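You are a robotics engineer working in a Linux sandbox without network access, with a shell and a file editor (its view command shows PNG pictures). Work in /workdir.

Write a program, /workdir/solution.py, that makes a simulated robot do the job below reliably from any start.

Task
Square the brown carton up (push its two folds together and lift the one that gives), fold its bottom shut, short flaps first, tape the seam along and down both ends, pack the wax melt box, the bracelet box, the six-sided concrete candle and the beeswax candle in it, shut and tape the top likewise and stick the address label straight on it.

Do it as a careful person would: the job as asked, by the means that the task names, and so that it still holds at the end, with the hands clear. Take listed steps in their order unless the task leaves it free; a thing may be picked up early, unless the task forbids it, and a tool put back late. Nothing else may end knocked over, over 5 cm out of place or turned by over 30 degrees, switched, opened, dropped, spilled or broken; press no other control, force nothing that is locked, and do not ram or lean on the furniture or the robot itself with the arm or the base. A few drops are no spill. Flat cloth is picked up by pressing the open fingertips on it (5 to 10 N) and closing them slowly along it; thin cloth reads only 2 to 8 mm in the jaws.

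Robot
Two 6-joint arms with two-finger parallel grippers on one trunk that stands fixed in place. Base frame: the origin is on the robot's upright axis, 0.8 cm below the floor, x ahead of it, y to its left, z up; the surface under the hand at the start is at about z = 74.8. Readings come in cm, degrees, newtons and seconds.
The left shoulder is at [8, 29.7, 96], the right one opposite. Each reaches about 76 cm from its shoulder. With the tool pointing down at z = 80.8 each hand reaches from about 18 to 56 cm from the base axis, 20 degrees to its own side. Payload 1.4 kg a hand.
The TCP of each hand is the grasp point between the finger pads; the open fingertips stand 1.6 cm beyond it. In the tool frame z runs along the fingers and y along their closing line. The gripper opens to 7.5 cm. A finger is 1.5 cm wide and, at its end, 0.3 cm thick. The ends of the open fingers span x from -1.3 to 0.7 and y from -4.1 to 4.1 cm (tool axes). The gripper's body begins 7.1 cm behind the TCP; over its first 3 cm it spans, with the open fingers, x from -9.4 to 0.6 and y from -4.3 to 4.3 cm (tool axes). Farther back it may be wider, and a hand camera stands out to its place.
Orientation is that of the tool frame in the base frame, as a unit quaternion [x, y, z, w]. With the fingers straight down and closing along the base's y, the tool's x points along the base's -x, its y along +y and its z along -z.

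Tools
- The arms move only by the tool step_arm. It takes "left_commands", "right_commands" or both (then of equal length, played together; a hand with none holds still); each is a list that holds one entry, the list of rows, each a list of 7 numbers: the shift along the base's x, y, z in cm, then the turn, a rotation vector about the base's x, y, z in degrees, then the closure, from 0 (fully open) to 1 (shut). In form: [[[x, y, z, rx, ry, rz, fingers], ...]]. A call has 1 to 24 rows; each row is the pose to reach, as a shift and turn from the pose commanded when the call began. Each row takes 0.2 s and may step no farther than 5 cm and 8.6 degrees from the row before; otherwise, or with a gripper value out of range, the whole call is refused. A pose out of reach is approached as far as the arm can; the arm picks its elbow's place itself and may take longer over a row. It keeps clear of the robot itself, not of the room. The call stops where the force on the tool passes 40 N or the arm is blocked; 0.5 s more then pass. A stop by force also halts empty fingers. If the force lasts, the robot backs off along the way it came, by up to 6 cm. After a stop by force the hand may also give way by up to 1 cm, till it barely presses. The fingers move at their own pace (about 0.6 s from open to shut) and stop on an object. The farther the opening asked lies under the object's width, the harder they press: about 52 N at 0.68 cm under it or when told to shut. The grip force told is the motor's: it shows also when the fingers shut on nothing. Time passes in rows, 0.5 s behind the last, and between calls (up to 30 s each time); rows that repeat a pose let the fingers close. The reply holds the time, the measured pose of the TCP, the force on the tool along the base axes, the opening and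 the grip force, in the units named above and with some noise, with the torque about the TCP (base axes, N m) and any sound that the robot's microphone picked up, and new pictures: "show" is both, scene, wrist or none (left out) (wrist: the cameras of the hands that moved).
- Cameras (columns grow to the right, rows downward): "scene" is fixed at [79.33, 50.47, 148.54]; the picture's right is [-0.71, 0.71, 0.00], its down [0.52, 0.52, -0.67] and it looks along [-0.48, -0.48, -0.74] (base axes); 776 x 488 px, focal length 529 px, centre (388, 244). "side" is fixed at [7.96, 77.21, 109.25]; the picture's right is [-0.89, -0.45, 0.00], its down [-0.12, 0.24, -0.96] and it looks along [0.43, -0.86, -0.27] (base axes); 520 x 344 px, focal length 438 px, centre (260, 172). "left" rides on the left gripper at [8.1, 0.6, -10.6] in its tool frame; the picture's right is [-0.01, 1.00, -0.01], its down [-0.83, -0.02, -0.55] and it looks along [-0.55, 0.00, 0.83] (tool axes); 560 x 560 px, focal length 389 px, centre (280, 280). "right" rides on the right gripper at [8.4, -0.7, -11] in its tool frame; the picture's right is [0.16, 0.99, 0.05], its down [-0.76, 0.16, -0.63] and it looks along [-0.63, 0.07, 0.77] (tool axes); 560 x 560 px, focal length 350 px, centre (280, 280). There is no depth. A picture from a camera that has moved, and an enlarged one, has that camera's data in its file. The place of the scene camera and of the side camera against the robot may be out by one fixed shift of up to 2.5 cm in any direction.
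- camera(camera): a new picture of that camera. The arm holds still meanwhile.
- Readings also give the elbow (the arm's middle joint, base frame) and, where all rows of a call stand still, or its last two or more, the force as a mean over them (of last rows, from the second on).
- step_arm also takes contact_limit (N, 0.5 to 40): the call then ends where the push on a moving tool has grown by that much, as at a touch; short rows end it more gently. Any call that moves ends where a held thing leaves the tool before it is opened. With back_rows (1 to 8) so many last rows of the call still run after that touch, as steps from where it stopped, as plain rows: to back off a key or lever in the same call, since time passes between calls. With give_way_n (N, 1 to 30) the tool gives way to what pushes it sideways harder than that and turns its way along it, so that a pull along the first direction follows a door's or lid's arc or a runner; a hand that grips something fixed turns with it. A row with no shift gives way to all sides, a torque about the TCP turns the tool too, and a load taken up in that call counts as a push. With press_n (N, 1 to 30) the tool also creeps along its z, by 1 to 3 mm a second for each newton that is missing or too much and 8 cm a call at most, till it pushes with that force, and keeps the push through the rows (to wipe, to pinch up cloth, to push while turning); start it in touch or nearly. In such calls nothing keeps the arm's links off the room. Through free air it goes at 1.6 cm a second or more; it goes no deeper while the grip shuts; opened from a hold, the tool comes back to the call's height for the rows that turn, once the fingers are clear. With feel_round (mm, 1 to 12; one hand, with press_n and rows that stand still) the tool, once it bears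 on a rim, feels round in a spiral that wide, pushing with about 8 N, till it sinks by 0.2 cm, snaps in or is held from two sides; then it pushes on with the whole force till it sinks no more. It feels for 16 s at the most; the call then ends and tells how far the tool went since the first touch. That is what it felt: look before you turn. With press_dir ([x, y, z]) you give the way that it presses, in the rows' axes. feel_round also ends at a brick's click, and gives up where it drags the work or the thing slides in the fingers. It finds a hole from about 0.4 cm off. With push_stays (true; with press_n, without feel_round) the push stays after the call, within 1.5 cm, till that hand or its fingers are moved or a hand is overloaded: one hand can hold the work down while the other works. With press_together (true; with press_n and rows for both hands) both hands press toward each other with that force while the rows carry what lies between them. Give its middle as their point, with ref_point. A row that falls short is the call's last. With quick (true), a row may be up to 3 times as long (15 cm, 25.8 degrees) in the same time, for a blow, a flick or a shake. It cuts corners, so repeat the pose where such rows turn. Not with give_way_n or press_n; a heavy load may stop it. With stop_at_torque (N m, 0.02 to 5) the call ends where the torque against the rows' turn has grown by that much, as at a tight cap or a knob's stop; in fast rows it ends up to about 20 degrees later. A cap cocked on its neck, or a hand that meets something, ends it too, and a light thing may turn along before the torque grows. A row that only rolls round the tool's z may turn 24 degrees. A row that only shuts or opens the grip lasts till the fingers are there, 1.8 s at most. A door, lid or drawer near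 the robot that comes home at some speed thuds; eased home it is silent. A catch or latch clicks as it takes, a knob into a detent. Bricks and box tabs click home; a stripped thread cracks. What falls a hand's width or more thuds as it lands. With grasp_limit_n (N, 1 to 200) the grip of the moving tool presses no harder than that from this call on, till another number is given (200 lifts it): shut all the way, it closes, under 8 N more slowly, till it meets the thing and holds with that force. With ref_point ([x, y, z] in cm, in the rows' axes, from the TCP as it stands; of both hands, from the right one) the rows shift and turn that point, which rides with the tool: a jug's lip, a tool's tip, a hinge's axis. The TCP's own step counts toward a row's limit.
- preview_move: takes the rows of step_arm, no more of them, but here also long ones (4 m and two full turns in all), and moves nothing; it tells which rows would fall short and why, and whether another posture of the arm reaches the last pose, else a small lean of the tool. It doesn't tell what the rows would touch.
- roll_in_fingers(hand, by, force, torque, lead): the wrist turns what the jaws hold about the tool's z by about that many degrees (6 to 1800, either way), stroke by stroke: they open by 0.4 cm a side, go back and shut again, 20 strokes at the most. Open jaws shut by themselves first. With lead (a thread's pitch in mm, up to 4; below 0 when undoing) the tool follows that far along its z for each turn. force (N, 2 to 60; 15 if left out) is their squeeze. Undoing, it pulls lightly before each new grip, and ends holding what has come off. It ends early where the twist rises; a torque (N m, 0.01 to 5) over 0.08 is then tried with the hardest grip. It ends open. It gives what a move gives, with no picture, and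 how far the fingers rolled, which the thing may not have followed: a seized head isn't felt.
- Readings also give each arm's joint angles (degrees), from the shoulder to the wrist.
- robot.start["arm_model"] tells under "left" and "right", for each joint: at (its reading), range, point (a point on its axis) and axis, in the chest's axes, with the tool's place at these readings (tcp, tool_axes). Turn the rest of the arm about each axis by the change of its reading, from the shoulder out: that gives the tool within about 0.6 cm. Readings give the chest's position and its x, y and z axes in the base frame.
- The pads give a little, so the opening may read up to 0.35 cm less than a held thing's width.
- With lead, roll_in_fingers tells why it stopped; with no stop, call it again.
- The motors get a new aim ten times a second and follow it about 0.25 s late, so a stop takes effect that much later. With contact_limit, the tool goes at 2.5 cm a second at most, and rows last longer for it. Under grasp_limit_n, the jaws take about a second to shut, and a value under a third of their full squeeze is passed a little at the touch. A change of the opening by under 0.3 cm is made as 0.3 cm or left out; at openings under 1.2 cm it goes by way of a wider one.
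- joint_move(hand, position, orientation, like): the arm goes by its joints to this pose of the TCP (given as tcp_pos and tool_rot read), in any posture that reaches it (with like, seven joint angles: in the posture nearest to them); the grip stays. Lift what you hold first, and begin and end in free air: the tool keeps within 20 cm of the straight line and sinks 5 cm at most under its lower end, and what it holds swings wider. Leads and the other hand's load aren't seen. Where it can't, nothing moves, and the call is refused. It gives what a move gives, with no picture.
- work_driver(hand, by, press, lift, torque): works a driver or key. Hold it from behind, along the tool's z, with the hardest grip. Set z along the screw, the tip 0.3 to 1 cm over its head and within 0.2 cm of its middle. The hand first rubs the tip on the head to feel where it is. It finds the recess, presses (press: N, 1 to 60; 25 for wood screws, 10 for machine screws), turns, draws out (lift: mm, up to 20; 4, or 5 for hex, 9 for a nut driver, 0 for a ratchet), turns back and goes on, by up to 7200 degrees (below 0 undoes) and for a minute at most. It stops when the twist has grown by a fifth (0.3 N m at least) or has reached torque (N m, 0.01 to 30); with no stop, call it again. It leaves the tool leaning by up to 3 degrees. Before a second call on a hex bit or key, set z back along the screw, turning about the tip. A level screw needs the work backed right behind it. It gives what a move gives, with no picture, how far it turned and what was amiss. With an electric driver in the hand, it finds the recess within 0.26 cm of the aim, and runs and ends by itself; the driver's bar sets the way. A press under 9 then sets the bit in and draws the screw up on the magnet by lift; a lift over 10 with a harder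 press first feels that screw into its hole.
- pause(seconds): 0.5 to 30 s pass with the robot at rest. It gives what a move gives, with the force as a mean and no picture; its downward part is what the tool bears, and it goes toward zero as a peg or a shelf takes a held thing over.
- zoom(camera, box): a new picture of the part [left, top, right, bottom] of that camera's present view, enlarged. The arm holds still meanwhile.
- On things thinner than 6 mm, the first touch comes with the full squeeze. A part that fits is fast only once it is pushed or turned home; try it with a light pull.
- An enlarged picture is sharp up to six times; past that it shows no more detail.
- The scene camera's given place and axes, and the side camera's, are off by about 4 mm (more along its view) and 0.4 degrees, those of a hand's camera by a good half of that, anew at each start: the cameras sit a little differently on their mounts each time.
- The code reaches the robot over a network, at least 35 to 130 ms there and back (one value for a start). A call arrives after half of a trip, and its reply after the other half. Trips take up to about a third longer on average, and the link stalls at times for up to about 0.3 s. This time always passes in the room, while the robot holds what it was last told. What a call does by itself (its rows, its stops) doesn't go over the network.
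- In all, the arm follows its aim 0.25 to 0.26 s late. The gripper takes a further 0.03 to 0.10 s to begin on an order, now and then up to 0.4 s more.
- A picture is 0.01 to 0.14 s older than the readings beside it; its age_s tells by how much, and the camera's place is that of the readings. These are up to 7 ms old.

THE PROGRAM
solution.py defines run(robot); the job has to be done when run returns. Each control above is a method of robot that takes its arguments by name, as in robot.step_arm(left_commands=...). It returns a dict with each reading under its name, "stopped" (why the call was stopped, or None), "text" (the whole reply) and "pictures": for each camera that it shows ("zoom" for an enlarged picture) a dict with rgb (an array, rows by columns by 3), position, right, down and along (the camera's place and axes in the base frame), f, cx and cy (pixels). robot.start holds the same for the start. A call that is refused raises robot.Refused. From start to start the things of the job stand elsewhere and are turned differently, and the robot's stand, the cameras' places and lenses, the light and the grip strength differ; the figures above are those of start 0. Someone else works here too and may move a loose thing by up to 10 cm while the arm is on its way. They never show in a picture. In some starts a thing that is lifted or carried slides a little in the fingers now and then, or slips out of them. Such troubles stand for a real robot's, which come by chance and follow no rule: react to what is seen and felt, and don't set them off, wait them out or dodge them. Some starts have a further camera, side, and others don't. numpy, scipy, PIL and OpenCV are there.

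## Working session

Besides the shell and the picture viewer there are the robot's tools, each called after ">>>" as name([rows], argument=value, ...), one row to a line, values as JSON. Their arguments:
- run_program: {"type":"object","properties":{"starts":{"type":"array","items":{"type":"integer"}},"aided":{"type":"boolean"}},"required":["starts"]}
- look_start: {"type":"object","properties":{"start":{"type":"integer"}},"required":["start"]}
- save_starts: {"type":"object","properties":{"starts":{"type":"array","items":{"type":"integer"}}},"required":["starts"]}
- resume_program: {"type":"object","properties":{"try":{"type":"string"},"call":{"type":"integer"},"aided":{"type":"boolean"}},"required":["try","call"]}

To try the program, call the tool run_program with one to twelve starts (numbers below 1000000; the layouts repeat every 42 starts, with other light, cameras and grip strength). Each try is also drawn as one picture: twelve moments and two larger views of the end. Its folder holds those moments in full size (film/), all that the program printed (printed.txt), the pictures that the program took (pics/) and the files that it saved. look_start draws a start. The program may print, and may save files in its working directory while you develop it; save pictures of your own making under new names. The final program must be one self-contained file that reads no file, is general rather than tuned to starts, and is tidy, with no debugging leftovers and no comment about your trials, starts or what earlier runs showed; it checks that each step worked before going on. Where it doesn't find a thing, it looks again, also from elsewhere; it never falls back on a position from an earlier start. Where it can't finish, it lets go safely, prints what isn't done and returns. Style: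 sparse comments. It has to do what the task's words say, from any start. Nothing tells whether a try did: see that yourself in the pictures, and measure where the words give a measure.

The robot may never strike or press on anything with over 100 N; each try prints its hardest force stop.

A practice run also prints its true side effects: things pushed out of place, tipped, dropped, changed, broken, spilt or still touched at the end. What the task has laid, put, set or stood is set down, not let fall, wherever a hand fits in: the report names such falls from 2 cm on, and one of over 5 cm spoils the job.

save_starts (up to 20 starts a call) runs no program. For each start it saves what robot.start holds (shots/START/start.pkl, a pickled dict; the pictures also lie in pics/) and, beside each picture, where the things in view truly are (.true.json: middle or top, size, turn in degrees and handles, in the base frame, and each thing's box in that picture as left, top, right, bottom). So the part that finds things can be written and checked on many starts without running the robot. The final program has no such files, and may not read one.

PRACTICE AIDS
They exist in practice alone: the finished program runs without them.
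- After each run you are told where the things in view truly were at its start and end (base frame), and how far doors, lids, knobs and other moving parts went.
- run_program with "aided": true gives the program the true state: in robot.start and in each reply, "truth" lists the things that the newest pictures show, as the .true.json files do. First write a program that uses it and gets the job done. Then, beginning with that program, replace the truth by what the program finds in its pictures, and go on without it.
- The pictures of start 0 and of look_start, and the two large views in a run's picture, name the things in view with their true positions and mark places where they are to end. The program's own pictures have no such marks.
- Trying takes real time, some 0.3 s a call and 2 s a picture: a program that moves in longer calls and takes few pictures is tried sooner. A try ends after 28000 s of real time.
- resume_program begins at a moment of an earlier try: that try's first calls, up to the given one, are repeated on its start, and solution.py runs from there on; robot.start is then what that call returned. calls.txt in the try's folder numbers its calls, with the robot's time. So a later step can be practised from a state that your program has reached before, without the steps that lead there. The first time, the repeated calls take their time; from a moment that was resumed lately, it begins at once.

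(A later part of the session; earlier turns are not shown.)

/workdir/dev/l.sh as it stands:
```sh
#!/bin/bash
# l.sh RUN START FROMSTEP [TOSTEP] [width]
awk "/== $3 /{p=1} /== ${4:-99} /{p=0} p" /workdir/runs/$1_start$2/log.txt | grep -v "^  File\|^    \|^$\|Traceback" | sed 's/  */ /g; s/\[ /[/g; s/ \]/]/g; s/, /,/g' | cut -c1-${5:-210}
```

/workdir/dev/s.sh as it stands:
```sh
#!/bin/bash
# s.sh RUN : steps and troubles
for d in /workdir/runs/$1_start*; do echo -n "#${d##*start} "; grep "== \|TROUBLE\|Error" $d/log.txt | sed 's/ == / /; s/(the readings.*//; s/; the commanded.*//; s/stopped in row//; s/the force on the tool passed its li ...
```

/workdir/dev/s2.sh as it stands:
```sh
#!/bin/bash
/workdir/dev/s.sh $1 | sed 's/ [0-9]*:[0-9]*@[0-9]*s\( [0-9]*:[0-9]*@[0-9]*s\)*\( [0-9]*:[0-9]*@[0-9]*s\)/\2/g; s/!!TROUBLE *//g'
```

```bash
cd /workdir; dev/s2.sh 099; python3 dev/lane2.py 099
```

```text
#153 7:232@483s [279 568s the tape did not run off in one piece] [347 694s the tape did not run off in one piece] [435 849s the tape did not run off in one piece] [502 969s the tape did not run off in one piece] [574 1109s the tape did not run off in one piece] [642 1230s the tape did not run off in one piece] 
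#155 1:41@89s [64 130s 6 (left hand): the held thing left the tool] 17:633@1277s 
#171 1:41@87s [137 252s 6 (right hand): the held thing left the tool] 17:752@1513s 
#172 17:641@1270s 
#173 17:648@1318s 
#174 17:600@1201s 
#175 1:41@87s [108 189s 6 (right hand): the held thing left the tool] 17:672@1316s 
#176 17:603@1203s 
#177 17:644@1276s 
#178 17:665@1353s 
#179 5:178@343s [213 428s 3 (left hand):  40 N ] [223 448s 14 (right hand):  52 N ] [247 494s the carton is not standing as it should] [254 517s 23 (right hand):  78 N ] [263 530s 9 (right hand):  63 N ] [274 548s 2 (right hand):  60 N ] 
#180 17:594@1196s 
0 16
x       13.8  13.7  13.6  12.4  12.3  12.1  10.9   9.3   8.0   7.5   7.5   7.2   7.3   8.0   4.7   1.3  -2.3  -5.5  -8.6  -8.7 -10.1 -12.3
z        2.9  -1.4  -4.0  -4.3  -3.2  -1.7   0.5   1.0   1.0   0.9   2.1   1.8   1.8   0.9   0.9   0.9   0.9   0.9   0.8   0.8   0.6  -0.4
true     0.1   0.8   0.4   0.8   0.8   0.8   1.9   1.7   1.2   1.2  -0.1   0.7   0.8   1.2   0.6   0.7   0.2   0.2  -0.1  -0.0   0.5   0.4
    sd   1.1   0.8   0.9   1.2   1.6   1.7   1.7   1.8   1.3   1.3   1.5   1.8   1.7   1.7   1.3   1.1   0.9   0.8   0.7   0.7   0.8   0.8
read    -0.2   0.7   0.2   0.3  -0.0  -0.2   0.8   0.5  -0.1  -0.0  -1.1   0.2   0.2   0.5   0.2   0.5   0.2   0.3   0.2   0.5   0.2   0.1
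    sd   0.5   0.4   0.4   0.5   0.5   0.4   0.5   0.4   0.5   0.7   0.4   0.4   0.4   0.3   0.4   0.3   0.4   0.4   0.4   0.4   0.4   0.3
diff     0.3   0.2   0.2   0.5   0.8   1.0   1.1   1.1   1.2   1.2   1.0   0.5   0.5   0.7   0.4   0.2   0.0  -0.2  -0.3  -0.5   0.3   0.3
    sd   0.9   0.7   0.8   1.5   1.4   1.6   1.6   1.6   1.5   1.5   1.5   1.6   1.6   1.6   1.2   1.0   0.8   0.7   0.6   0.6   0.8   0.7
lean    -1.6  -0.3  -0.3  -0.1  -0.8  -1.2   1.1   2.6   2.6   2.1  -0.6  -0.1  -0.1   0.8   1.9   2.3   2.1   1.4   0.2  -0.2  -0.4  -1.2
    sd   0.9   0.5   0.5   0.6   0.5   0.9   1.0   1.5   1.2   1.2   0.9   0.9   0.8   0.9   1.0   0.9   1.0   0.9   0.7   0.4   0.7   1.0
steer   -0.0  -7.2 -13.2 -14.1 -12.6  -9.6  -6.0  -3.6  -0.0   1.6   0.5   0.3   0.2   0.8   1.0   1.3   1.1   1.0   0.9   1.0   0.8   1.0
    sd   1.1   1.0   0.9   1.2   1.1   1.2   1.2   1.1   1.3   0.7   1.0   1.0   1.1   1.1   1.1   1.1   1.1   1.3   1.4   1.5   1.5   1.6
fy       1.3   0.1   1.0   0.9   0.8   1.5   0.6   0.4  -0.8  -1.4   1.9   0.4   0.4  -0.8  -1.4  -1.8  -1.9  -1.6  -1.6   0.2  -0.5   0.2
    sd   0.9   0.3   0.4   0.3   0.6   0.8   0.6   0.6   0.9   0.9   0.5   0.5   0.5   0.4   0.5   0.4   0.5   0.5   1.0   0.8   1.2   1.0
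shift    0.2  -0.0   0.0  -0.0   0.2   0.4  -0.4  -1.1  -1.3  -1.0  -0.2  -0.1  -0.1  -0.3  -1.0  -1.1  -1.1  -0.7  -0.4  -0.2  -0.2  -0.0
    sd   0.2   0.1   0.1   0.2   0.1   0.1   0.2   0.3   0.3   0.3   0.3   0.2   0.2   0.2   0.1   0.1   0.2   0.1   0.1   0.1   0.2   0.3
strip [-0.1 -0.4] [0.1 0.4]
099_start153 FFF  nan  nan |  1.8  1.9  2.0  2.9  3.8  3.7  5.5  4.5  2.9  3.7  2.2  4.2  4.2  4.7  3.6  2.9  2.2  2.2  1.5  1.7  2.1  2.1
099_start153 FTT  0.1 -1.0 |  2.3  2.5  2.4  3.2  3.7  3.9  4.6  4.5  3.7  3.2  2.6  3.9  3.6  4.3  2.5  2.5  1.5  1.6  0.7  0.7  1.6  1.5
099_start153 FTT  0.1 -0.8 |  1.4  2.3  1.7  2.7  3.7  3.7  4.2  4.4  3.5  3.4  2.8  3.3  3.3  3.3  2.3  2.3  1.5  0.9  0.4  0.6  1.4  1.2
099_start153 FTT -0.1 -0.7 |  1.7  1.3  1.3  2.1  2.4  2.8  3.8  4.0  2.6  2.7  1.7  2.7  2.7  2.9  1.7  1.6  1.3  0.9  0.2  0.4  1.2  1.2
099_start153 TFT -0.1 -1.3 |  0.5  0.9  0.3  1.3  2.0  2.0  2.7  2.6  2.0  1.4  1.1  2.2  2.2  3.0  1.7  1.5  0.7  0.2 -0.3 -0.3  0.6  0.4
099_start180 TTT -0.2 -0.2 | -0.5  0.6 -0.1  0.1 -0.6 -0.5  0.7 -0.1 -0.1  0.0 -1.0 -0.5 -0.3  0.1  0.0  0.5  0.1  0.0  0.0  0.1  0.5  0.6
099_start172 TTT -0.1 -0.2 | -0.8  0.6  0.0  0.0 -0.4 -0.4  0.3  0.3  0.1  0.2 -1.2 -0.7 -0.6  0.4  0.1  0.1 -0.2 -0.1 -0.2  0.0  0.6  0.8
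099_start153 TTF  0.1 -0.8 |  0.8  0.1  0.2  0.1  0.4  0.6  2.7  2.3  0.5  0.6 -0.6  0.0  0.1  0.5 -0.2 -0.0 -0.9 -1.1 -1.6 -1.4 -1.0 -0.8
099_start174 TTT -0.3  0.2 | -0.7  0.6  0.1  0.5 -0.2 -0.4  0.5  0.3  0.4  0.5 -0.8 -0.3 -0.4 -0.1 -0.8 -0.4 -0.8 -0.4 -0.8 -0.5 -0.5 -0.8
099_start171 TTT -0.2 -0.1 | -0.5 -0.4 -0.6 -0.5 -0.8 -0.6  0.7 -0.2 -0.2 -0.1 -1.3 -0.8 -0.8 -0.6 -1.0 -0.7 -0.8 -0.6 -0.6 -0.6 -0.2 -0.4
1 10
x       14.8  14.6  14.5  12.6  12.6  12.3  11.5   9.7   8.5   7.9   7.7   7.6   7.7   8.2   5.0   1.3  -2.6  -5.8  -9.1  -9.1 -11.0 -13.3
z        3.1  -0.9  -3.9  -4.8  -3.7  -1.8   0.4   1.0   1.0   1.0   1.6   1.8   1.9   1.0   1.0   0.9   0.9   1.0   0.9   0.9   0.1  -1.1
true    -0.4   0.4  -0.1   0.2  -0.1  -0.1   0.7   0.8   0.2   0.2  -0.9  -0.4  -0.2   0.1   0.2   0.5   0.1   0.2  -0.1   0.0  -0.1  -0.3
    sd   0.3   0.5   0.4   0.3   0.2   0.2   0.4   0.4   0.2   0.2   0.2   0.3   0.3   0.4   0.4   0.4   0.4   0.4   0.4   0.4   0.5   0.4
read    -0.2   0.6   0.2   0.5  -0.2  -0.3   0.6   0.5  -0.1  -0.1  -0.9  -0.1   0.1   0.3   0.2   0.5   0.1   0.3   0.2   0.4   0.2   0.0
    sd   0.4   0.4   0.2   0.2   0.2   0.2   0.3   0.3   0.1   0.1   0.2   0.2   0.2   0.2   0.2   0.1   0.2   0.1   0.1   0.1   0.2   0.3
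diff    -0.2  -0.2  -0.3  -0.3   0.1   0.1   0.2   0.3   0.3   0.4   0.0  -0.3  -0.3  -0.2   0.0   0.1  -0.0  -0.1  -0.2  -0.4  -0.3  -0.3
    sd   0.2   0.2   0.3   0.3   0.2   0.2   0.2   0.2   0.2   0.2   0.2   0.3   0.3   0.3   0.3   0.3   0.3   0.4   0.4   0.3   0.3   0.3
lean    -1.4  -0.4  -0.4   0.2  -0.5  -1.0   1.2   2.9   3.3   2.5   0.2   0.2   0.2   0.5   1.7   2.3   1.9   1.5   0.5   0.1  -0.2  -1.0
    sd   0.7   0.7   0.8   0.6   0.5   0.4   0.6   0.7   0.6   0.5   0.6   0.9   0.9   0.7   0.8   1.0   0.8   0.8   0.5   0.5   0.7   1.0
steer    0.2  -6.9 -13.0 -14.6 -12.6  -8.8  -5.1  -2.7   0.7   1.3   0.6   0.2   0.2   0.6   1.3   1.3   1.2   1.0   0.7   0.7   0.7   0.9
    sd   0.6   0.5   0.5   0.8   0.6   0.3   0.5   0.7   0.7   0.4   0.5   0.6   0.6   0.9   0.6   0.6   0.9   0.8   1.1   0.8   1.1   0.9
fy       1.5   0.9   1.0   0.3   0.0   0.7   0.2   0.1  -1.3  -1.8   0.3   0.2   0.2  -0.4  -1.9  -2.2  -2.1  -2.1  -1.5   0.0  -0.9   0.0
    sd   1.1   0.8   0.0   0.5   0.0   0.6   0.4   0.3   0.5   0.4   0.5   0.6   0.6   0.5   0.3   0.6   0.7   0.7   1.2   1.3   1.6   1.0
shift    0.2  -0.0   0.0  -0.2   0.1   0.3  -0.4  -1.1  -1.4  -1.1  -0.4  -0.3  -0.2  -0.3  -1.0  -1.1  -1.1  -0.8  -0.5  -0.3  -0.2  -0.1
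    sd   0.3   0.1   0.1   0.1   0.1   0.1   0.1   0.2   0.1   0.1   0.1   0.1   0.1   0.1   0.0   0.1   0.1   0.1   0.1   0.1   0.1   0.1
strip [-0.2 -0.2] [0.1 0.2]
099_start178 TTT -0.1  0.1 | -0.5  0.6  0.3  0.7 -0.1 -0.2  0.9  1.0  0.2  0.3 -0.8 -0.2  0.3  0.5  0.9  1.0  0.7  0.8  0.4  0.5  0.8 -0.1
099_start173 TTT -0.3 -0.4 | -0.7  0.8  0.3  0.5  0.0  0.3  1.7  1.5  0.6  0.6 -0.8 -0.4 -0.2  0.6  0.4  0.9  0.1  0.2  0.3  0.1  0.1  0.1
099_start177 TTT -0.1  0.2 | -0.1  0.2  0.0  0.2  0.0 -0.1  0.5  0.8  0.4  0.3 -0.8 -0.4  0.0  0.1  0.3  0.8  0.3  0.2 -0.1  0.1 -0.2 -0.2
099_start155 TTT -0.1 -0.4 | -0.9  1.0  0.2  0.4  0.2 -0.0  1.1  0.7  0.3  0.5 -0.6  0.0  0.0  0.1  0.3  0.6  0.2  0.4  0.4  0.4 -0.1 -0.2
099_start172 TTT -0.2 -0.2 | -0.5  0.7  0.0  0.2 -0.1  0.0  0.7  0.9  0.1  0.0 -1.1 -0.4 -0.1  0.3  0.3  0.4  0.1  0.3 -0.2  0.1  0.0 -0.3
099_start175 TTT -0.1 -0.3 |  0.1  0.2 -0.3 -0.0 -0.5 -0.2  0.5  0.8 -0.0  0.1 -0.9 -0.4 -0.2 -0.2  0.1  0.6  0.2  0.5  0.0  0.1  0.1  0.1
099_start174 TTT -0.2  0.0 | -0.4  0.6 -0.2  0.2 -0.4 -0.1  0.5  0.6  0.2  0.0 -0.8 -0.2 -0.1  0.1  0.1  0.7  0.2  0.0  0.0  0.1  0.0 -0.0
099_start171 TTT -0.2  0.0 |  0.0 -0.4 -0.5 -0.2 -0.2 -0.2  0.3  0.5  0.1  0.2 -1.2 -0.3 -0.3  0.0  0.0  0.4  0.0  0.0 -0.3 -0.2 -0.2 -0.5
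099_start180 TTT -0.2 -0.3 | -0.3 -0.5 -0.9 -0.4 -0.4 -0.6  0.1 -0.1  0.1  0.1 -1.0 -0.5 -0.3  0.0  0.1  0.2 -0.1 -0.1 -0.3  0.0 -0.3 -0.5
099_start176 TTT -0.2 -0.4 | -0.4  0.6  0.2  0.5 -0.1 -0.2  0.8  0.7  0.2  0.3 -1.1 -1.1 -1.1 -0.7 -0.6 -0.4 -0.9 -0.7 -1.0 -0.9 -1.3 -1.4
```

```bash
cd /workdir; ls -lt --time-style=full-iso runs/09[5-9]*/film.png | awk '{print $7,$9}' | cut -c1-8,19-60 | sed -n '1p;12,16p;27p'; dev/l.sh 099 179 4 6 170 | tail -n +12 | head -75
```

```text
00:00:00 runs/095_start158/film.png
00:00:00 runs/095_start170/film.png
00:00:00 runs/096_start164/film.png
00:00:00 runs/097_start164/film.png
00:00:00 runs/098_start164/film.png
00:00:00 runs/099_start153/film.png
00:00:00 runs/099_start180/film.png
178 343s == 5 fold_long_flaps
178 343s site [49. -2. 74.85 30.] flaw 0.0 cost 0.2 [31. 12. 34.] [54. 42. 14. 25. 29. 20. 13. 13. 13. 13. 12. 9. 17.]
179 346s stand_by:799 L[25. 45.7 100.8] F[2 2 2] w0.00 m21 C[32.0,0.6,87.8] y-90 t90 w87/93 B101,101,-2,-2 T-,-0,1,- 
180 349s carry:1757 R[48.1 -1. 102.9] F[1 0 3] w4.98 m10 C[32.0,0.6,87.8] y-90 t90 w87/93 B101,101,-2,-2 T-,-0,-,1 
181 350s carry:1758 R[47.6 1.4 96.8] F[0 -1 2] w4.98 m23 C[32.0,0.6,87.8] y-90 t90 w87/93 B101,101,-2,-2 T-,-0,-,1 
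182 354s take:1205 R[47.7 1.5 96.5] F[-7 -4 0] w0.29 m23 C[32.0,0.6,87.8] y-90 t90 w87/93 B98,99,-2,-1 T-,-0,-,1 
184 360s carry:1761 R[53.5 -8.2 96.4] F[6 2 4] w0.29 m22 C[44.6,4.8,87.8] y-149 t90 w87/93 B96,97,-2,-2 T-,-0,-,1 
185 361s carry:1763 R[53.5 -8.2 96.3] F[-2 1 2] w0.29 m54 C[44.6,4.8,87.8] y-149 t90 w87/93 B96,97,-2,-2 T-,-0,-,1 
186 362s release:1216 R[53.5 -8.2 96.4] F[0 -1 0] w3.98 m54 C[44.6,4.9,87.8] y-149 t90 w87/93 B96,97,-1,-2 T-,-0,-,1 
187 363s carry:1765 R[51.5 -9.7 102.2] F[0 1 -4] w3.98 m42 C[44.6,4.9,87.8] y-149 t90 w87/93 B96,97,-1,-2 T-,-0,-,1 
188 366s look:852 L[40.5 6.9 104.9] F[-5 1 -4] w0.00 m24 C[44.6,4.9,87.8] y-149 t90 w87/93 B96,97,-1,-2 T-,-0,-,1 
190 369s look:852 R[38.9 -7.1 105.4] F[0 0 0] w3.98 m10 C[44.6,4.9,87.8] y-149 t90 w87/93 B96,97,-1,-2 T-,-0,1,- 
192 369s watch 0.56 [48.4 -1.9 74.9 31.3 87.2 -2.2 95.9 -1.4 95.8 0.] ERR[0.1 -0.1 -0.1] 0 C[44.6,4.9,87.8] y-149 t90 w87/93 B96,97,-1,-2 T-,-0,1,-
193 374s stand_by:799 L[25.5 46. 101.3] F[2 1 2] w0.00 m21 C[44.6,4.9,87.8] y-149 t90 w87/93 B96,97,-1,-2 T-,-0,1,- 
194 377s crease_long_flap:1774 R[42.7 3.7 102.7] F[-6 -4 -3] w4.99 m14 C[44.6,4.9,87.8] y-149 t90 w87/93 B96,97,-1,-2 T-,-0,1,- 
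195 378s crease_long_flap:1775 R[45.1 5.2 96.8] F[-1 0 2] w4.99 m51 C[44.6,4.9,87.8] y-149 t90 w87/93 B96,97,-1,-2 T-,-0,1,- 
196 381s crease_long_flap:1776 R[45.1 5.1 96.5] F[-2 -2 1] w0.28 m51 C[44.6,4.9,87.8] y-149 t90 w87/93 B96,97,-2,-1 T-,-0,1,- 
198 388s crease_long_flap:1779 R[46.2 4.1 96.3] F[1 1 0] w0.28 m45 C[44.9,5.3,87.9] y-149 t90 w88/92 B92,94,27,-1 T-,-0,2,- 
199 389s crease_long_flap:1780 R[46.2 4. 96.3] F[-2 -1 -3] w3.98 m61 C[44.9,5.3,87.8] y-149 t90 w88/92 B91,94,20,-1 T-,-0,2,- 
200 390s crease_long_flap:1781 R[44.5 0.7 101.5] F[0 1 -4] w3.98 m55 C[44.9,5.3,87.8] y-149 t90 w88/92 B91,94,20,-1 T-,-0,2,- 
201 394s plough_right_flap:1795 L[39.7 5.4 91.2] F[0 0 3] w6.78 m10 C[44.9,5.3,87.8] y-149 t90 w88/92 B91,94,20,-1 T-,-0,2,- 
202 395s plough_right_flap:1796 L[41.2 2.9 91.4] F[-4 3 1] w6.78 m15 C[45.0,4.7,87.8] y-148 t90 w87/93 B91,94,20,-1 T-,-0,1,- 
203 398s plough_right_flap:1797 R[48.4 -12.3 100.6] F[-10 -2 9] w0.00 m5 C[45.3,4.3,88.4] y-148 t92 w87/93 B91,94,20,-2 T-,-0,1,- 
204 402s plough_right_flap:1798 R[45.5 -7.2 99.2] F[3 -2 10] w0.00 m29 C[45.1,4.8,87.8] y-148 t90 w88/92 B91,94,20,29 T-,-0,1,- 
205 406s plough_right_flap:1799 R[46.4 -8. 92.2] F[-4 0 8] w0.00 m41 C[47.9,-1.2,91.8] y-146 t110 w-/90 B91,124,15,62 T-,0,1,11 
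206 407s plough_right_flap:1800 L[39.7 6.1 92.6] F[5 -3 -1] w6.78 m10 C[47.8,-1.2,91.8] y-146 t110 w-/90 B91,124,15,62 T-,0,1,11 
207 412s plough_right_flap:1801 R[46.6 -7.9 91.6] F[-1 -3 10] w0.00 m12 C[44.4,-1.3,87.8] y-116 t90 w88/92 B91,106,10,39 T-,0,1,- 
208 415s look:852 L[41.4 5.1 104.2] F[-3 4 -3] w6.78 m14 C[44.4,-1.3,87.8] y-116 t90 w88/92 B91,106,10,39 T-,0,1,- 
210 415s watch 0.15 [49.1 -3.1 74.9 39.2 85.1 30. 93.1 102.4 85.3 0.] ERR[0.3 4.6 -0.1] -25 C[44.4,-1.3,87.8] y-116 t90 w88/92 B91,106,10,39 T-,0,1,-
210 415s watch 0.51 [51.5 -5. 74.9 64.4 86.8 9.6 105.3 104.3 -26.6 0.] ERR[0.4 -0. -0.1] 0 C[44.4,-1.3,87.8] y-116 t90 w88/92 B91,106,10,39 T-,0,1,-
211 421s fold_left_flap:1836 L[40.8 -1.5 99.5] F[-1 2 3] w0.00 m35 C[44.4,-1.3,87.8] y-116 t90 w88/92 B91,106,10,39 T-,0,1,- 
212 426s fold_left_flap:1838 L[50.8 -6.3 93.7] F[-30 20 2] w0.00 m38 gap-1.7 C[51.6,-4.3,87.8] y-103 t90 w87/93 B91,111,-20,32 T-,-0,-9,- 
213 428s fold_left_flap:1841 !!STOP stopped in row 3 (left hand): the force on the tool passed its limit at 40 N (the readings are from after the stop) (hand on the other
213 428s !!TROUBLE stopped in row 3 (left hand): the force on the tool passed its limit at 40 N (the readings are from after the stop) (hand on the other arm); the comman
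214 430s withdraw:2387 L[43.7 4.7 98.9] F[4 -5 0] w0.00 m16 C[51.1,-4.5,87.8] y-102 t83 w87/93 B91,112,-6,32 T-,-0,-6,- 
215 433s withdraw:2387 R[54.5 -19.4 97.4] F[-3 0 -2] w0.00 m11 C[49.9,-5.4,87.8] y-98 t90 w87/93 B91,95,-3,32 T-,-0,-5,- 
217 437s look:852 L[47.6 -0.2 107.7] F[-4 7 -4] w0.00 m20 C[49.9,-5.4,87.8] y-98 t90 w87/93 B91,95,-3,32 T-,-0,-5,- 
220 440s look:852 R[53.6 -17. 106.6] F[2 1 1] w0.00 m12 C[49.9,-5.4,87.8] y-98 t90 w87/93 B91,95,-3,32 T-,-0,-5,- 
222 440s watch 0.35 [58.8 -6.9 74.9 74.3 92. -2.1 94.3 109.4 91.4 0.] ERR[1.5 0.3 -0.1] -8 C[49.9,-5.4,87.8] y-98 t90 w87/93 B91,95,-3,32 T-,-0,-5,-
222 440s watch 0.55 [57.7 -6.8 74.9 82.3 86.7 -2.8 95.2 31.7 92.6 0.] ERR[0.3 0. -0.1] 0 C[49.9,-5.4,87.8] y-98 t90 w87/93 B91,95,-3,32 T-,-0,-5,-
223 448s lower_right_flap:1827 !!STOP stopped in row 14 (right hand): the force on the tool passed its limit at 52 N (the readings are from after the stop); the commanded
223 448s !!TROUBLE stopped in row 14 (right hand): the force on the tool passed its limit at 52 N (the readings are from after the stop); the commanded pose is now the me
224 450s withdraw:2387 R[53.9 -6.4 92.1] F[12 1 0] w0.00 m-0 C[50.5,-5.3,87.8] y-106 t90 w88/92 B91,94,-4,31 T-,1,-6,- 
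226 452s look:852 L[56.2 2.1 104.] F[-10 3 -4] w0.00 m23 C[50.5,-5.3,87.8] y-106 t90 w88/92 B91,94,-4,31 T-,1,-6,- 
229 457s look:852 R[51.8 -16.3 106.2] F[7 3 5] w0.00 m11 C[50.5,-5.3,87.8] y-106 t90 w88/92 B91,94,-3,31 T1,-,-6,- 
231 457s watch 0.54 [58.1 -7.6 74.9 73.4 88.3 -2.8 96.5 31.9 92.8 0.] ERR[0.3 0.1 -0.1] -1 C[50.5,-5.3,87.8] y-106 t90 w88/92 B91,94,-3,31 T1,-,-6,-
232 463s lower_right_flap:1827 R[57.6 -14.5 85.1] F[-12 -1 2] w0.00 m-4 C[52.0,-1.9,87.8] y-108 t90 w-/90 B91,94,-3,64 T-,1,-6,0 
233 465s lower_right_flap:1828 R[58.8 -13.8 84.7] F[-11 0 -2] w0.00 m-4 C[52.4,-0.5,87.8] y-107 t90 w-/91 B91,94,-3,33 T-,1,-5,0 
234 467s look:852 L[53.4 2. 106.3] F[7 -4 4] w0.00 m14 C[52.4,-0.5,87.8] y-107 t90 w-/91 B91,94,-3,33 T-,1,-5,0 
236 467s watch 0.3 [57.6 -9.7 74.9 74.5 87.5 1. 89.8 91.8 86.6 0.] ERR[-2.1 -6.8 -0.1] 2 C[52.4,-0.5,87.8] y-107 t90 w-/91 B91,94,-3,33 T-,1,-5,0
236 467s watch 0.53 [60. -2.8 74.9 73.1 88.7 -2.7 95.7 33.6 43.4 0.] ERR[0.3 0.1 -0.1] 0 C[52.4,-0.5,87.8] y-107 t90 w-/91 B91,94,-3,33 T-,1,-5,0
237 474s fold_left_flap:1836 L[48.7 -0.9 99.4] F[0 1 2] w0.00 m22 C[52.4,-0.5,87.8] y-107 t90 w-/91 B91,94,-3,33 T-,1,-5,0 
238 479s fold_left_flap:1838 L[61.3 -4.9 98.] F[-7 4 5] w0.00 m55 C[60.0,-1.4,92.6] y-111 t114 w-/93 B91,94,3,33 T-,1,-5,8 
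239 484s fold_left_flap:1841 L[58.7 -2.8 84.6] F[-4 3 2] w0.00 m55 C[61.4,-3.0,91.9] y-97 t109 w87/- B91,94,3,- T1,1,-5,5 
242 488s fold_left_flap:1842 R[55.6 -14.1 85.] F[-11 2 -2] w0.00 m-4 C[61.4,-3.0,92.0] y-97 t109 w87/- B91,94,3,- T1,1,-5,5 
243 490s fold_left_flap:1843 L[58.8 -3. 84.7] F[0 -1 2] w0.00 m59 C[61.9,-3.2,92.2] y-97 t111 w87/- B91,94,3,- T1,1,-4,5 
245 494s look:852 R[56.9 -17.1 106.] F[10 1 6] w0.00 m-3 C[61.9,-3.2,92.2] y-97 t111 w87/- B91,94,3,- T1,1,-4,5 
247 494s watch 0.15 [59.7 -2.8 74.9 68.3 92.9 95.7 94.4 48.2 25.4 0.] ERR[5.1 -2.1 -4.5] -15 C[61.9,-3.2,92.2] y-97 t111 w87/- B91,94,3,- T1,1,-4,5
247 494s watch 0.25 [73.9 10.5 74.9 65. 85.2 92.4 94.1 55.2 58. 0.] ERR[5.3 17.5 -4.5] -18 C[61.9,-3.2,92.2] y-97 t111 w87/- B91,94,3,- T1,1,-4,5
247 494s watch 0.23 [80.2 10.4 74.9 151. 85.5 99.5 93.4 56.5 41.4 0.] ERR[14.1 7.2 -4.5] -22 C[61.9,-3.2,92.2] y-97 t111 w87/- B91,94,3,- T1,1,-4,5
247 494s !!TROUBLE the carton is not standing as it should
248 504s withdraw:2387 L[55.9 -0.2 96.4] F[3 -2 -2] w0.00 m58 C[56.3,-2.4,87.8] y-97 t90 w87/93 B91,94,3,33 T1,-,-4,- 
249 507s look:852 L[49.5 2.9 105.2] F[5 -4 1] w0.00 m17 C[56.3,-2.4,87.8] y-97 t90 w87/93 B91,94,3,33 T-,1,-4,- 
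251 508s look:852 R[53.5 -14. 104.3] F[8 4 5] w0.00 m18 C[56.3,-2.4,87.8] y-97 t90 w87/93 B91,94,3,33 T-,1,-4,- 
253 508s watch 0.29 [60.3 -2.9 74.9 70.3 98.2 86.8 94. 35.9 90.7 0.] ERR[-3.5 1.1 -0.1] -13 C[56.3,-2.4,87.8] y-97 t90 w87/93 B91,94,3,33 T-,1,-4,-
253 508s watch 0.55 [64. -3.9 74.9 82.3 87.3 4. 94.7 32.9 92.4 0.] ERR[0.1 -0.1 -0.1] -1 C[56.3,-2.4,87.8] y-97 t90 w87/93 B91,94,3,33 T-,1,-4,-
254 517s lower_right_flap:1827 !!STOP stopped in row 23 (right hand): the force on the tool passed its limit at 78 N (the readings are from after the stop); the commanded
254 517s !!TROUBLE stopped in row 23 (right hand): the force on the tool passed its limit at 78 N (the readings are from after the stop); the commanded pose is now the me
255 520s withdraw:2387 R[53.5 -17.3 84.2] F[11 2 -2] w0.00 m0 C[56.2,-1.9,87.8] y-98 t90 w-/93 B91,94,3,- T-,1,-4,1 
257 522s look:852 L[54.7 3.2 102.8] F[-1 1 3] w0.00 m10 C[56.2,-1.9,87.8] y-98 t90 w87/- B91,94,3,33 T-,1,-4,- 
260 526s look:852 R[59.7 -19.5 103.2] F[10 1 4] w0.00 m2 C[56.2,-1.9,87.8] y-98 t90 w87/93 B91,94,3,33 T-,1,-4,- 
262 526s watch 0.54 [64.1 -3. 74.9 81.9 86.7 2.9 94.5 32.9 92.1 0.] ERR[0.3 0.4 -0.1] -0 C[56.2,-1.9,87.8] y-98 t90 w87/93 B91,94,3,33 T-,1,-4,-
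263 530s lower_right_flap:1827 !!STOP stopped in row 9 (right hand): the force on the tool passed its limit at 63 N (the readings are from after the stop); the commanded 
263 530s !!TROUBLE stopped in row 9 (right hand): the force on the tool passed its limit at 63 N (the readings are from after the stop); the commanded pose is now the mea
264 533s withdraw:2387 R[51.7 -15. 83.7] F[7 0 -2] w0.00 m-2 C[55.9,0.9,87.8] y-102 t90 w87/- B91,94,3,33 T-,1,-4,- 
```

View /workdir/runs/099_start179/film.png

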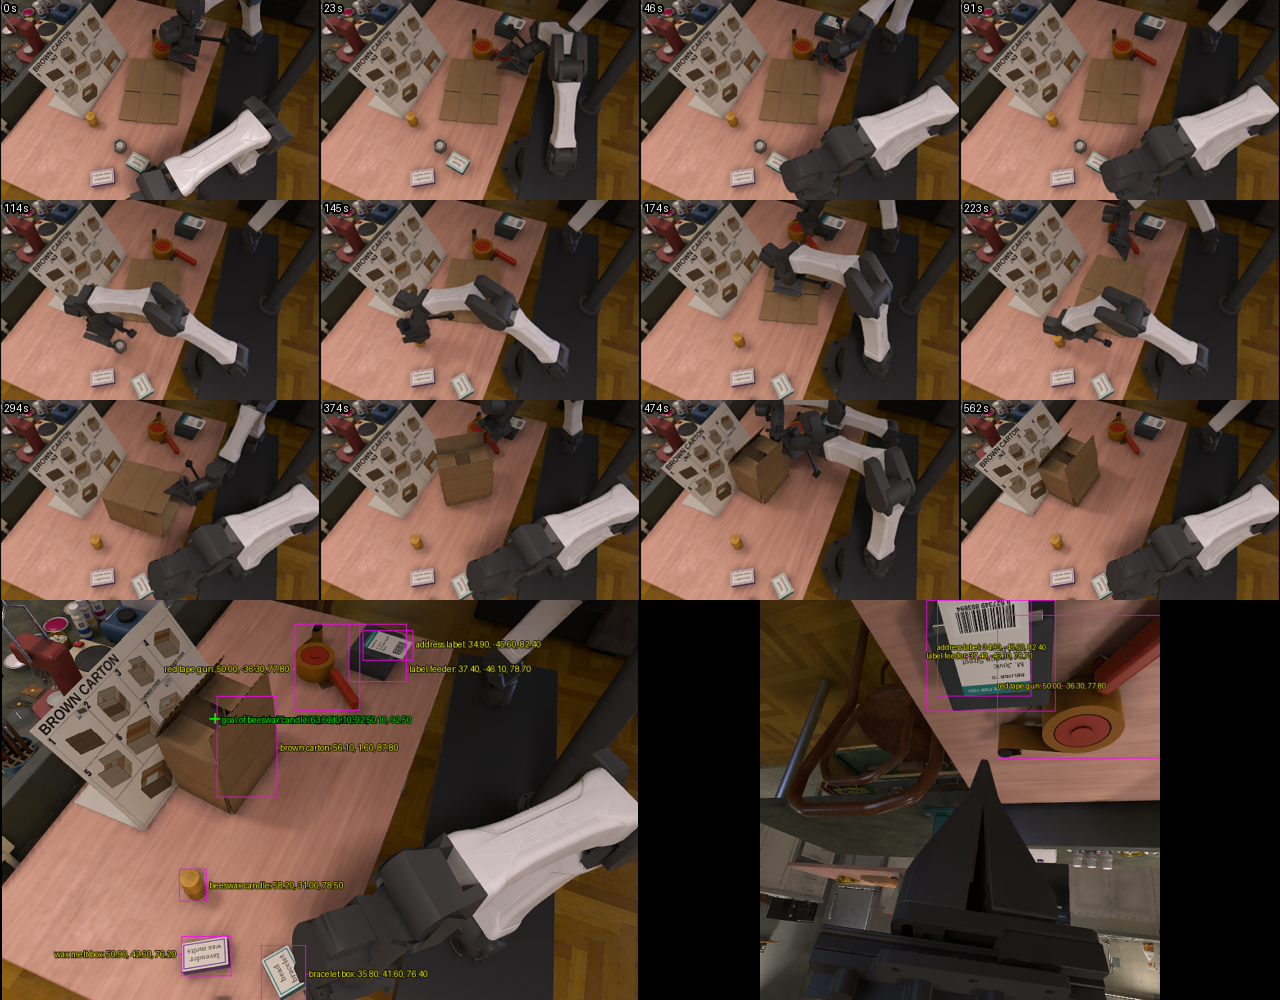

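```bash
cd /workdir; sed -n '1,100p' src/g_carton.py
```

```text
# ---------------------------------------------------------------- the carton

FORK = 2.2
FOOTPRINT = np.stack(grid(np.linspace(-10.5, 10.5, 7), np.linspace(-7.5, 7.5, 5), [0]), -1)
LEFT_FLAP, NEAR_FLAP, RIGHT_FLAP, FAR_FLAP = range(5, 9)
STANDING_SPREAD = (1.5, 1.5, 0, 5, 2, 8, 8, 8, 8, 0)
TAPED_SPREAD = (1.5, 1.5, 0, 5, 0, 0, 0, 0, 0, 0)


def flap_evidence(x, flap, views):
    shape = standing_carton(x)
    return evidence([shape.pop(3 * flap + 1)], views, shape, .35)


def right_fold(corner):
    return vec(LONG / 2 + SHORT * cos(corner), 0, BOARD + SHORT * sin(corner))


def poke_fold(side, opening, out, height, push=0., down=0., tilt=33.):
    """With one fingertip on the table, the other one's edge is as high as that fold's crease."""
    fold = right_fold(FLAT)[0] if side < 0 else -LONG / 2
    return Aim(vec(fold - side * (out + (opening + .6) * cos(tilt)), 0, height), leaning(tilt, 90 - 90 * side, 90),
               closure(opening), vec(side * push, 0, -down), vec(-.3, side * (opening / 2 + .3), 1.6))


def stop_fold(corner, push=0.):
    """The left fingertips at the lying carton's left fold; they yield as its wall leans over."""
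    return poke_fold(1, 0, np.interp(corner, (104, 135), (0, 6)), max(0, corner - 110) / 16, push, 0,
                     np.interp(corner, (45, 95), (33, 48)))


def fork_fold(corner, push=0.):
    """The right fingers as a fork round the lying carton's right fold."""
    fold, seat = right_fold(corner), vec(-.3, 0, np.interp(corner, (40, 90, 135), (.2, 1, 1.5)))
    return Aim(fold, leaning(np.interp(corner, (25, 95, 135), (50, 42, 24)), 180, 90), closure(FORK),
               -push * unit(fold + LONG / 2 * X), seat)


def pinch(hinge, angle=0., grip=None):
    """The right fingers round the middle of a long flap that leans toward +y by the angle."""
    R = turn(-angle * X)
    return Aim(hinge + 5 * R[:, 2], R @ leaning(40, 0, 0), grip, by=ZERO)


def pinch_right_flap(rim, angle=0.):
    return pinch(vec(0, -SHORT / 2 - BOARD / 2, rim), angle)


def pinch_left_flap(rim, angle=0.):
    return pinch(vec(0, SHORT / 2 + BOARD / 2, rim), -angle)


def push_short_flap(side, rim, angle, push, radius, face=1):
    """Closed fingers on the outer (1) or inner (-1) face of the short flap at that side of the crosswise carton."""
    inward = -side * X
    normal = face * (inward * cos(angle) - Z * sin(angle))
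    lean = np.interp(angle, (-60, 0, 110, 160), (.7, .36, .36, -.08)) * (face > 0)
    R = frame(lean * inward - .3 * Y - Z, X)
    point = vec(side * LONG / 2, 1.5, rim) + radius * (inward * sin(angle) + Z * cos(angle)) - .5 * normal
    return Aim(point, R, 1, push * normal, vec(-.4, 0, 1.6))


def span_short_flaps(rim, x, y, z, down=0.):
    """The left fingertips on the far short flap, and the heel of that hand on the near one."""
    return Aim(vec(x, y, rim + z), turn(-5 * X) @ leaning(39, 0, 180), 1, -down * Z, vec(-5.4, 0, -1.8))


def push_left_flap(rim, y, z, down=0., tilt=78., x=-1.5, ahead=0., roll=0.):
    """The left fingers, nearly level and across the carton."""
    return Aim(vec(x, y, rim + z), leaning(tilt, -90, -90) @ spin(roll), 1, vec(ahead, 0, -down))


def back_wall(rim, out, up=0.):
    """The left fingertips keep the carton from sliding their way."""
    return Aim(vec(-3.5, SHORT / 2 + .5 + out, rim - 1.5 + up), leaning(65, -90, -90), .1)


def push_right_flap(rim, y, z, down=0.):
    return Aim(vec(-4.5, y, rim + z), frame(vec(.75, .9, -1), Y), 1, -down * Z)


def hold_right_flap(rim, y, z, down=0.):
    return Aim(vec(-3.3, y, rim + z), leaning(32, 70, 70), 1, -down * Z)


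def on_right_flap(angle, radius):
    """The y and the height of a point on its outer face."""
    return radius * sin(angle) - BOARD * cos(angle) - SHORT / 2, radius * cos(angle) + BOARD * sin(angle)


def press_right_edge(rim, azimuth, angle, push=0.):
    """The underside of the right fingers on the flap's edge."""
    R = leaning(np.interp(angle, (40, 85), (68, 38)), azimuth, azimuth + 205)
    return Aim(vec(4.2, *on_right_flap(angle, FLAP)) + rim * Z, R, 1,
               push * vec(0, np.interp(angle, (20, 45), (.35, .1)), -.9), vec(-3.2, 0, -.9))


class Folder(Handler):
```

```bash
cd /workdir; grep -n "def watch(" src/g_carton.py; sed -n '/    def watch(/,$p' src/g_carton.py
```

```text
307:    def watch(self, *arms):
    def watch(self, *arms):
        """Measures the standing carton's place and flaps."""
        carton, rig = self.carton, self.rig
        target, best = carton.x[:3] + rim_height(carton.x) * Z, Fit(0, None, None)
        views = [rig.look(arm, target, 32, 50) for arm in arms] + [rig.scene(carton.middle, 22)]
        spread, enough = (TAPED_SPREAD, .32) if self.taped else (STANDING_SPREAD, .4)
        loose = range(4) if arms and not self.taped else ()
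        for reach, yaws in ((0, ()), (14, range(-24, 25, 6)), (21, range(-90, 90, 8))):
            guesses = search(standing_carton, carton.x, reach, yaws, views, 1.5, 3) if reach else [carton.x]
            _, x, places = best_fit(standing_carton, guesses, spread, views, window=1.5)
            for view, place in zip(views, places):
                view.eye, view.R = place
            for flap in loose:
                options = [np.r_[x[:5 + flap], angle, x[6 + flap:]] for angle in np.r_[x[5 + flap], -72:110:5]]
                x = max(options, key=lambda x: flap_evidence(x, flap, views) - min(abs(x - carton.x)[5 + flap], 30) / 600)
            found = fit(standing_carton, x, spread, views, .6)
            log('watch', round(found.evidence, 2), found.x.round(1), miss(carton, found.x), flaps())
            best = max(best, found, key=lambda found: found.evidence)
            if best.evidence > enough + .07:
                break
        if best.evidence < enough:
            raise Failed('the carton is not standing as it should')
        carton.x = best.x
        return views

    def bend_short_flaps(self, furthest, seconds):
        carton, arms = self.carton, self.rig.arms
        rim, paths = rim_height(carton.x) - BOARD, {}
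        for arm, flap in zip(arms, (FAR_FLAP, NEAR_FLAP)):
            angle, push = carton.x[flap], partial(push_short_flap, arm.side, rim)
            self.go(arm, carton.x, push(angle - 25, 0, 9.5))
            paths[arm] = [push(angle - 14, 0, 6.5)] + [push(a, min(6, (a - angle) / 12), np.interp(a, (40, 110), (5.5, 4.3)))
                                                       for a in np.linspace(angle, furthest, 9)]
        self.play(carton.x, paths, .8)
        self.rig.wait(seconds)
        back = ((.8 * furthest, 3, 4.3), (.57 * furthest, 0, 4.5), (25, 0, 8))
        self.play(carton.x, {arm: [push_short_flap(arm.side, rim, *stage) for stage in back] for arm in arms})
        carton.x[[NEAR_FLAP, FAR_FLAP]] = .61 * furthest
        self.watch(*arms)
        return carton.x[[NEAR_FLAP, FAR_FLAP]].min()

    def fold_short_flaps(self):
        """Bends them far past level, so that they stay level when let go."""
        self.watch(*self.rig.arms)
        self.clear_long_flaps()
        if not any(self.bend_short_flaps(*bend) > 82 for bend in ((148, 8), (158, 12), (168, 20))):
            raise Failed('the short flaps do not stay folded')

    def carry(self, goal):
        """Moves the standing carton by its right flap."""
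        carton, arm = self.carton, self.right
        for attempt in range(4):
            off = wrap(goal - carton.x[:4])
            if norm(off[:2]) < 1.5 + attempt / 4 and abs(off[3]) < 5 + attempt:
                return
            grasp = pinch_right_flap(rim_height(carton.x), carton.x[RIGHT_FLAP])
            self.rig.stand_by(self.left)
            self.go(arm, carton.x, above(grasp, 3, 4)._replace(grip=closure(5)))
            self.play(carton.x, {arm: [grasp]}, 2)
            self.take(arm, carton, (.15, .7), 30)
            way = [seen_from_base(carton.x[:4] + f * off, above(grasp, .5)) for f in np.linspace(0, 1, 8)]
            self.play(np.zeros(4), {arm: [*way, seen_from_base(goal, grasp)]}, 1.2, swing=4, rest=2)
            self.settle(arm, goal, grasp, .8)
            self.rig.move({arm: [Order(*arm.told, None)]}, 1)
            self.release(carton, goal, 4)
            self.rig.move({arm: [arm.shifted(3 * Z - 4 * arm.order.R[:, 2])]})
            self.watch(*self.rig.arms)
        raise Failed('the carton does not get to its place')

    def crease_long_flap(self, flap, furthest):
        """Breaks the stiff crease in the fingers, since a push would slide the light carton away."""
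        site, arm = self.carton.x, self.right
        pinched = partial(pinch_left_flap if flap == LEFT_FLAP else pinch_right_flap, rim_height(site))
        self.rig.stand_by(self.left)
        self.go(arm, site, above(pinched(site[flap]), 3, 4)._replace(grip=closure(5)))
        self.play(site, {arm: [pinched(site[flap])]}, 2)
        self.rig.grip(arm, 1, 40)
        bending = [pinched(angle)._replace(force=-7 * Z) for angle in np.linspace(site[flap], furthest, 4)]
        site[flap] = furthest - 21 * np.sign(furthest)
        self.play(site, {arm: [*bending, pinched(site[flap])]}, swing=3)
        self.rig.grip(arm, closure(4))
        self.play(site, {arm: [above(pinched(site[flap]), 2, 5)]}, 2)

    def clear_long_flaps(self, most=None):
        """Bends those outward that lean in by more than that; to jam the short ones they need hardly lean at all."""
        for flap in (LEFT_FLAP, RIGHT_FLAP):
            for furthest in (-28, -36):
                if self.carton.x[flap] > (most or 1.5 * (1 - self.rig.attempt)):
                    self.crease_long_flap(flap, furthest)
                    self.watch(*self.rig.arms)

    def plough_right_flap(self, rim):
        """The left hand meanwhile backs the light carton."""
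        site, left, right = self.carton.x, self.left, self.right
        push, hold = partial(push_right_flap, rim), partial(hold_right_flap, rim)
        self.go(left, site, back_wall(rim, 2.5))
        self.play(site, {left: [back_wall(rim, -.3)]})
        self.go(right, site, push(-10.8, 5.8))
        self.play(site, {right: [push(-8, 5.8), push(-4.3, 5.2, 1)]}, .7)
        self.play(site, {right: [push(.4, 4.8), push(-.1, 2.5, 2), push(-1.6, .6, 7), push(-3.4, .6, 12)]}, .8)
        self.play(site, {left: [back_wall(rim, 3.5, 1)]}, 2)
        self.play(site, {right: [push(-4.4, 1, 1), hold(-4.8, 1, 1), hold(-3.6, .3, 17)]})

    def trap_short_flaps(self, rim):
        """The left hand holds both springy short flaps down until the right long flap leans over them."""
        site, left, right = self.carton.x, self.left, self.right
        span, start = partial(span_short_flaps, rim), site[RIGHT_FLAP]
        press = max((partial(press_right_edge, rim, azimuth) for azimuth in range(46, 77, 2)),
                    key=lambda aim: min(margin(postures(right, site, [aim(start), aim(40), aim(88)])).min(), 14))
        self.rig.stand_by(right)
        self.go(left, site, span(.3, 1.8, 9))
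        self.play(site, {left: [span(.3, 1.8, 3.5), span(-.2, 1.8, 1.2, 3), span(-1.3, 1.8, -.4, 8)]}, .8, rest=3)
        self.go(right, site, above(press(start), 2.5))
        self.play(site, {right: [press(start), *(press(angle, 7.5) for angle in np.linspace(start, max(start, 27), 4))]}, .7)
        self.play(site, {left: [span(-1.8, 2.4, 1), span(-4, 2.8, 5), span(-5.5, 3.5, 10), span(-5, 10, 11)]}, 1.5)
        self.play(site, {right: [press(angle, 5.5) for angle in (45, 60, 75, 88)]}, .7)
        self.rig.wait(5)
        self.play(site, {right: [press(75, 3), press(62, 1), press(50), above(press(48), 4)]})
        site[[NEAR_FLAP, RIGHT_FLAP, FAR_FLAP]] = 86, 48, 86
        self.watch(left, right)
        if self.carton.x[RIGHT_FLAP] < 30:
            raise Failed('the long flap does not get over the short ones')

    def lower_right_flap(self, rim):
        """Follows the leaning flap's arc, since a finger that slides on it drags the carton along."""
        site, hold = self.carton.x, partial(hold_right_flap, rim)
        arc = [hold(*on_right_flap(angle, 3.9), down) for angle, down in np.linspace((site[RIGHT_FLAP], 0), (90, 17), 5)]
        self.go(self.right, site, above(arc[0], 0, 4))
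        self.play(site, {self.right: arc}, .7)

    def fold_left_flap(self, rim):
        """The right hand meanwhile keeps its flap and the carton down."""
        carton, left, right = self.carton, self.left, self.right
        site, push, hold = carton.x, partial(push_left_flap, rim), partial(hold_right_flap, rim)
        site[[NEAR_FLAP, RIGHT_FLAP, FAR_FLAP]] = 90
        self.watch(left)
        self.go(left, carton.x, push(11, 6.4, 0, 62))
        anchor = right.point()
        self.play(carton.x, {left: [push(8, 6.4, 0, 62), push(4.5, 6.3, 0, 66), push(1.5, 6), push(0, 5), push(-1.6, 3.5)]}, .7)
        slid = np.pad(1.2 * (right.point() - anchor)[:2], (0, len(site) - 2))
        site, carton.x = site + slid, carton.x + slid
        self.play(carton.x, {left: [push(-2, 2), push(-2.4, .6, 3), push(-2.4, -.1, 14)]}, .7)
        self.play(site, {right: [hold(-3.6, .6), hold(-4.4, 3), push_right_flap(rim, -7.6, 10)]}, 1.5)
        self.play(carton.x, {left: [push(-2.4, -.1, 14, roll=28)]})
        carton.x[LEFT_FLAP] = 90

    def fold_long_flaps(self):
        """Ends with the left fingers across both flaps."""
        carton = self.carton
        rim = rim_height(carton.x) + .1
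        if carton.x[RIGHT_FLAP] < 30:
            self.carry(self.taping_site(rim))
        if carton.x[[NEAR_FLAP, FAR_FLAP]].min() < 78 and carton.x[RIGHT_FLAP] < 30:
            self.trap_short_flaps(rim)
        elif carton.x[[LEFT_FLAP, RIGHT_FLAP]].max() < 18:
            self.crease_long_flap(LEFT_FLAP, 48)
        (self.plough_right_flap if carton.x[RIGHT_FLAP] < 30 else self.lower_right_flap)(rim)
        self.fold_left_flap(rim)
        self.seat = carton.x
        self.watch(self.right)
        moved = wrap(carton.x - self.seat)
        if carton.x[[LEFT_FLAP, RIGHT_FLAP]].min() < 78 or norm(moved[:2]) > 3 or abs(moved[3]) > 10:
            raise Failed('the long flaps are not shut')
```

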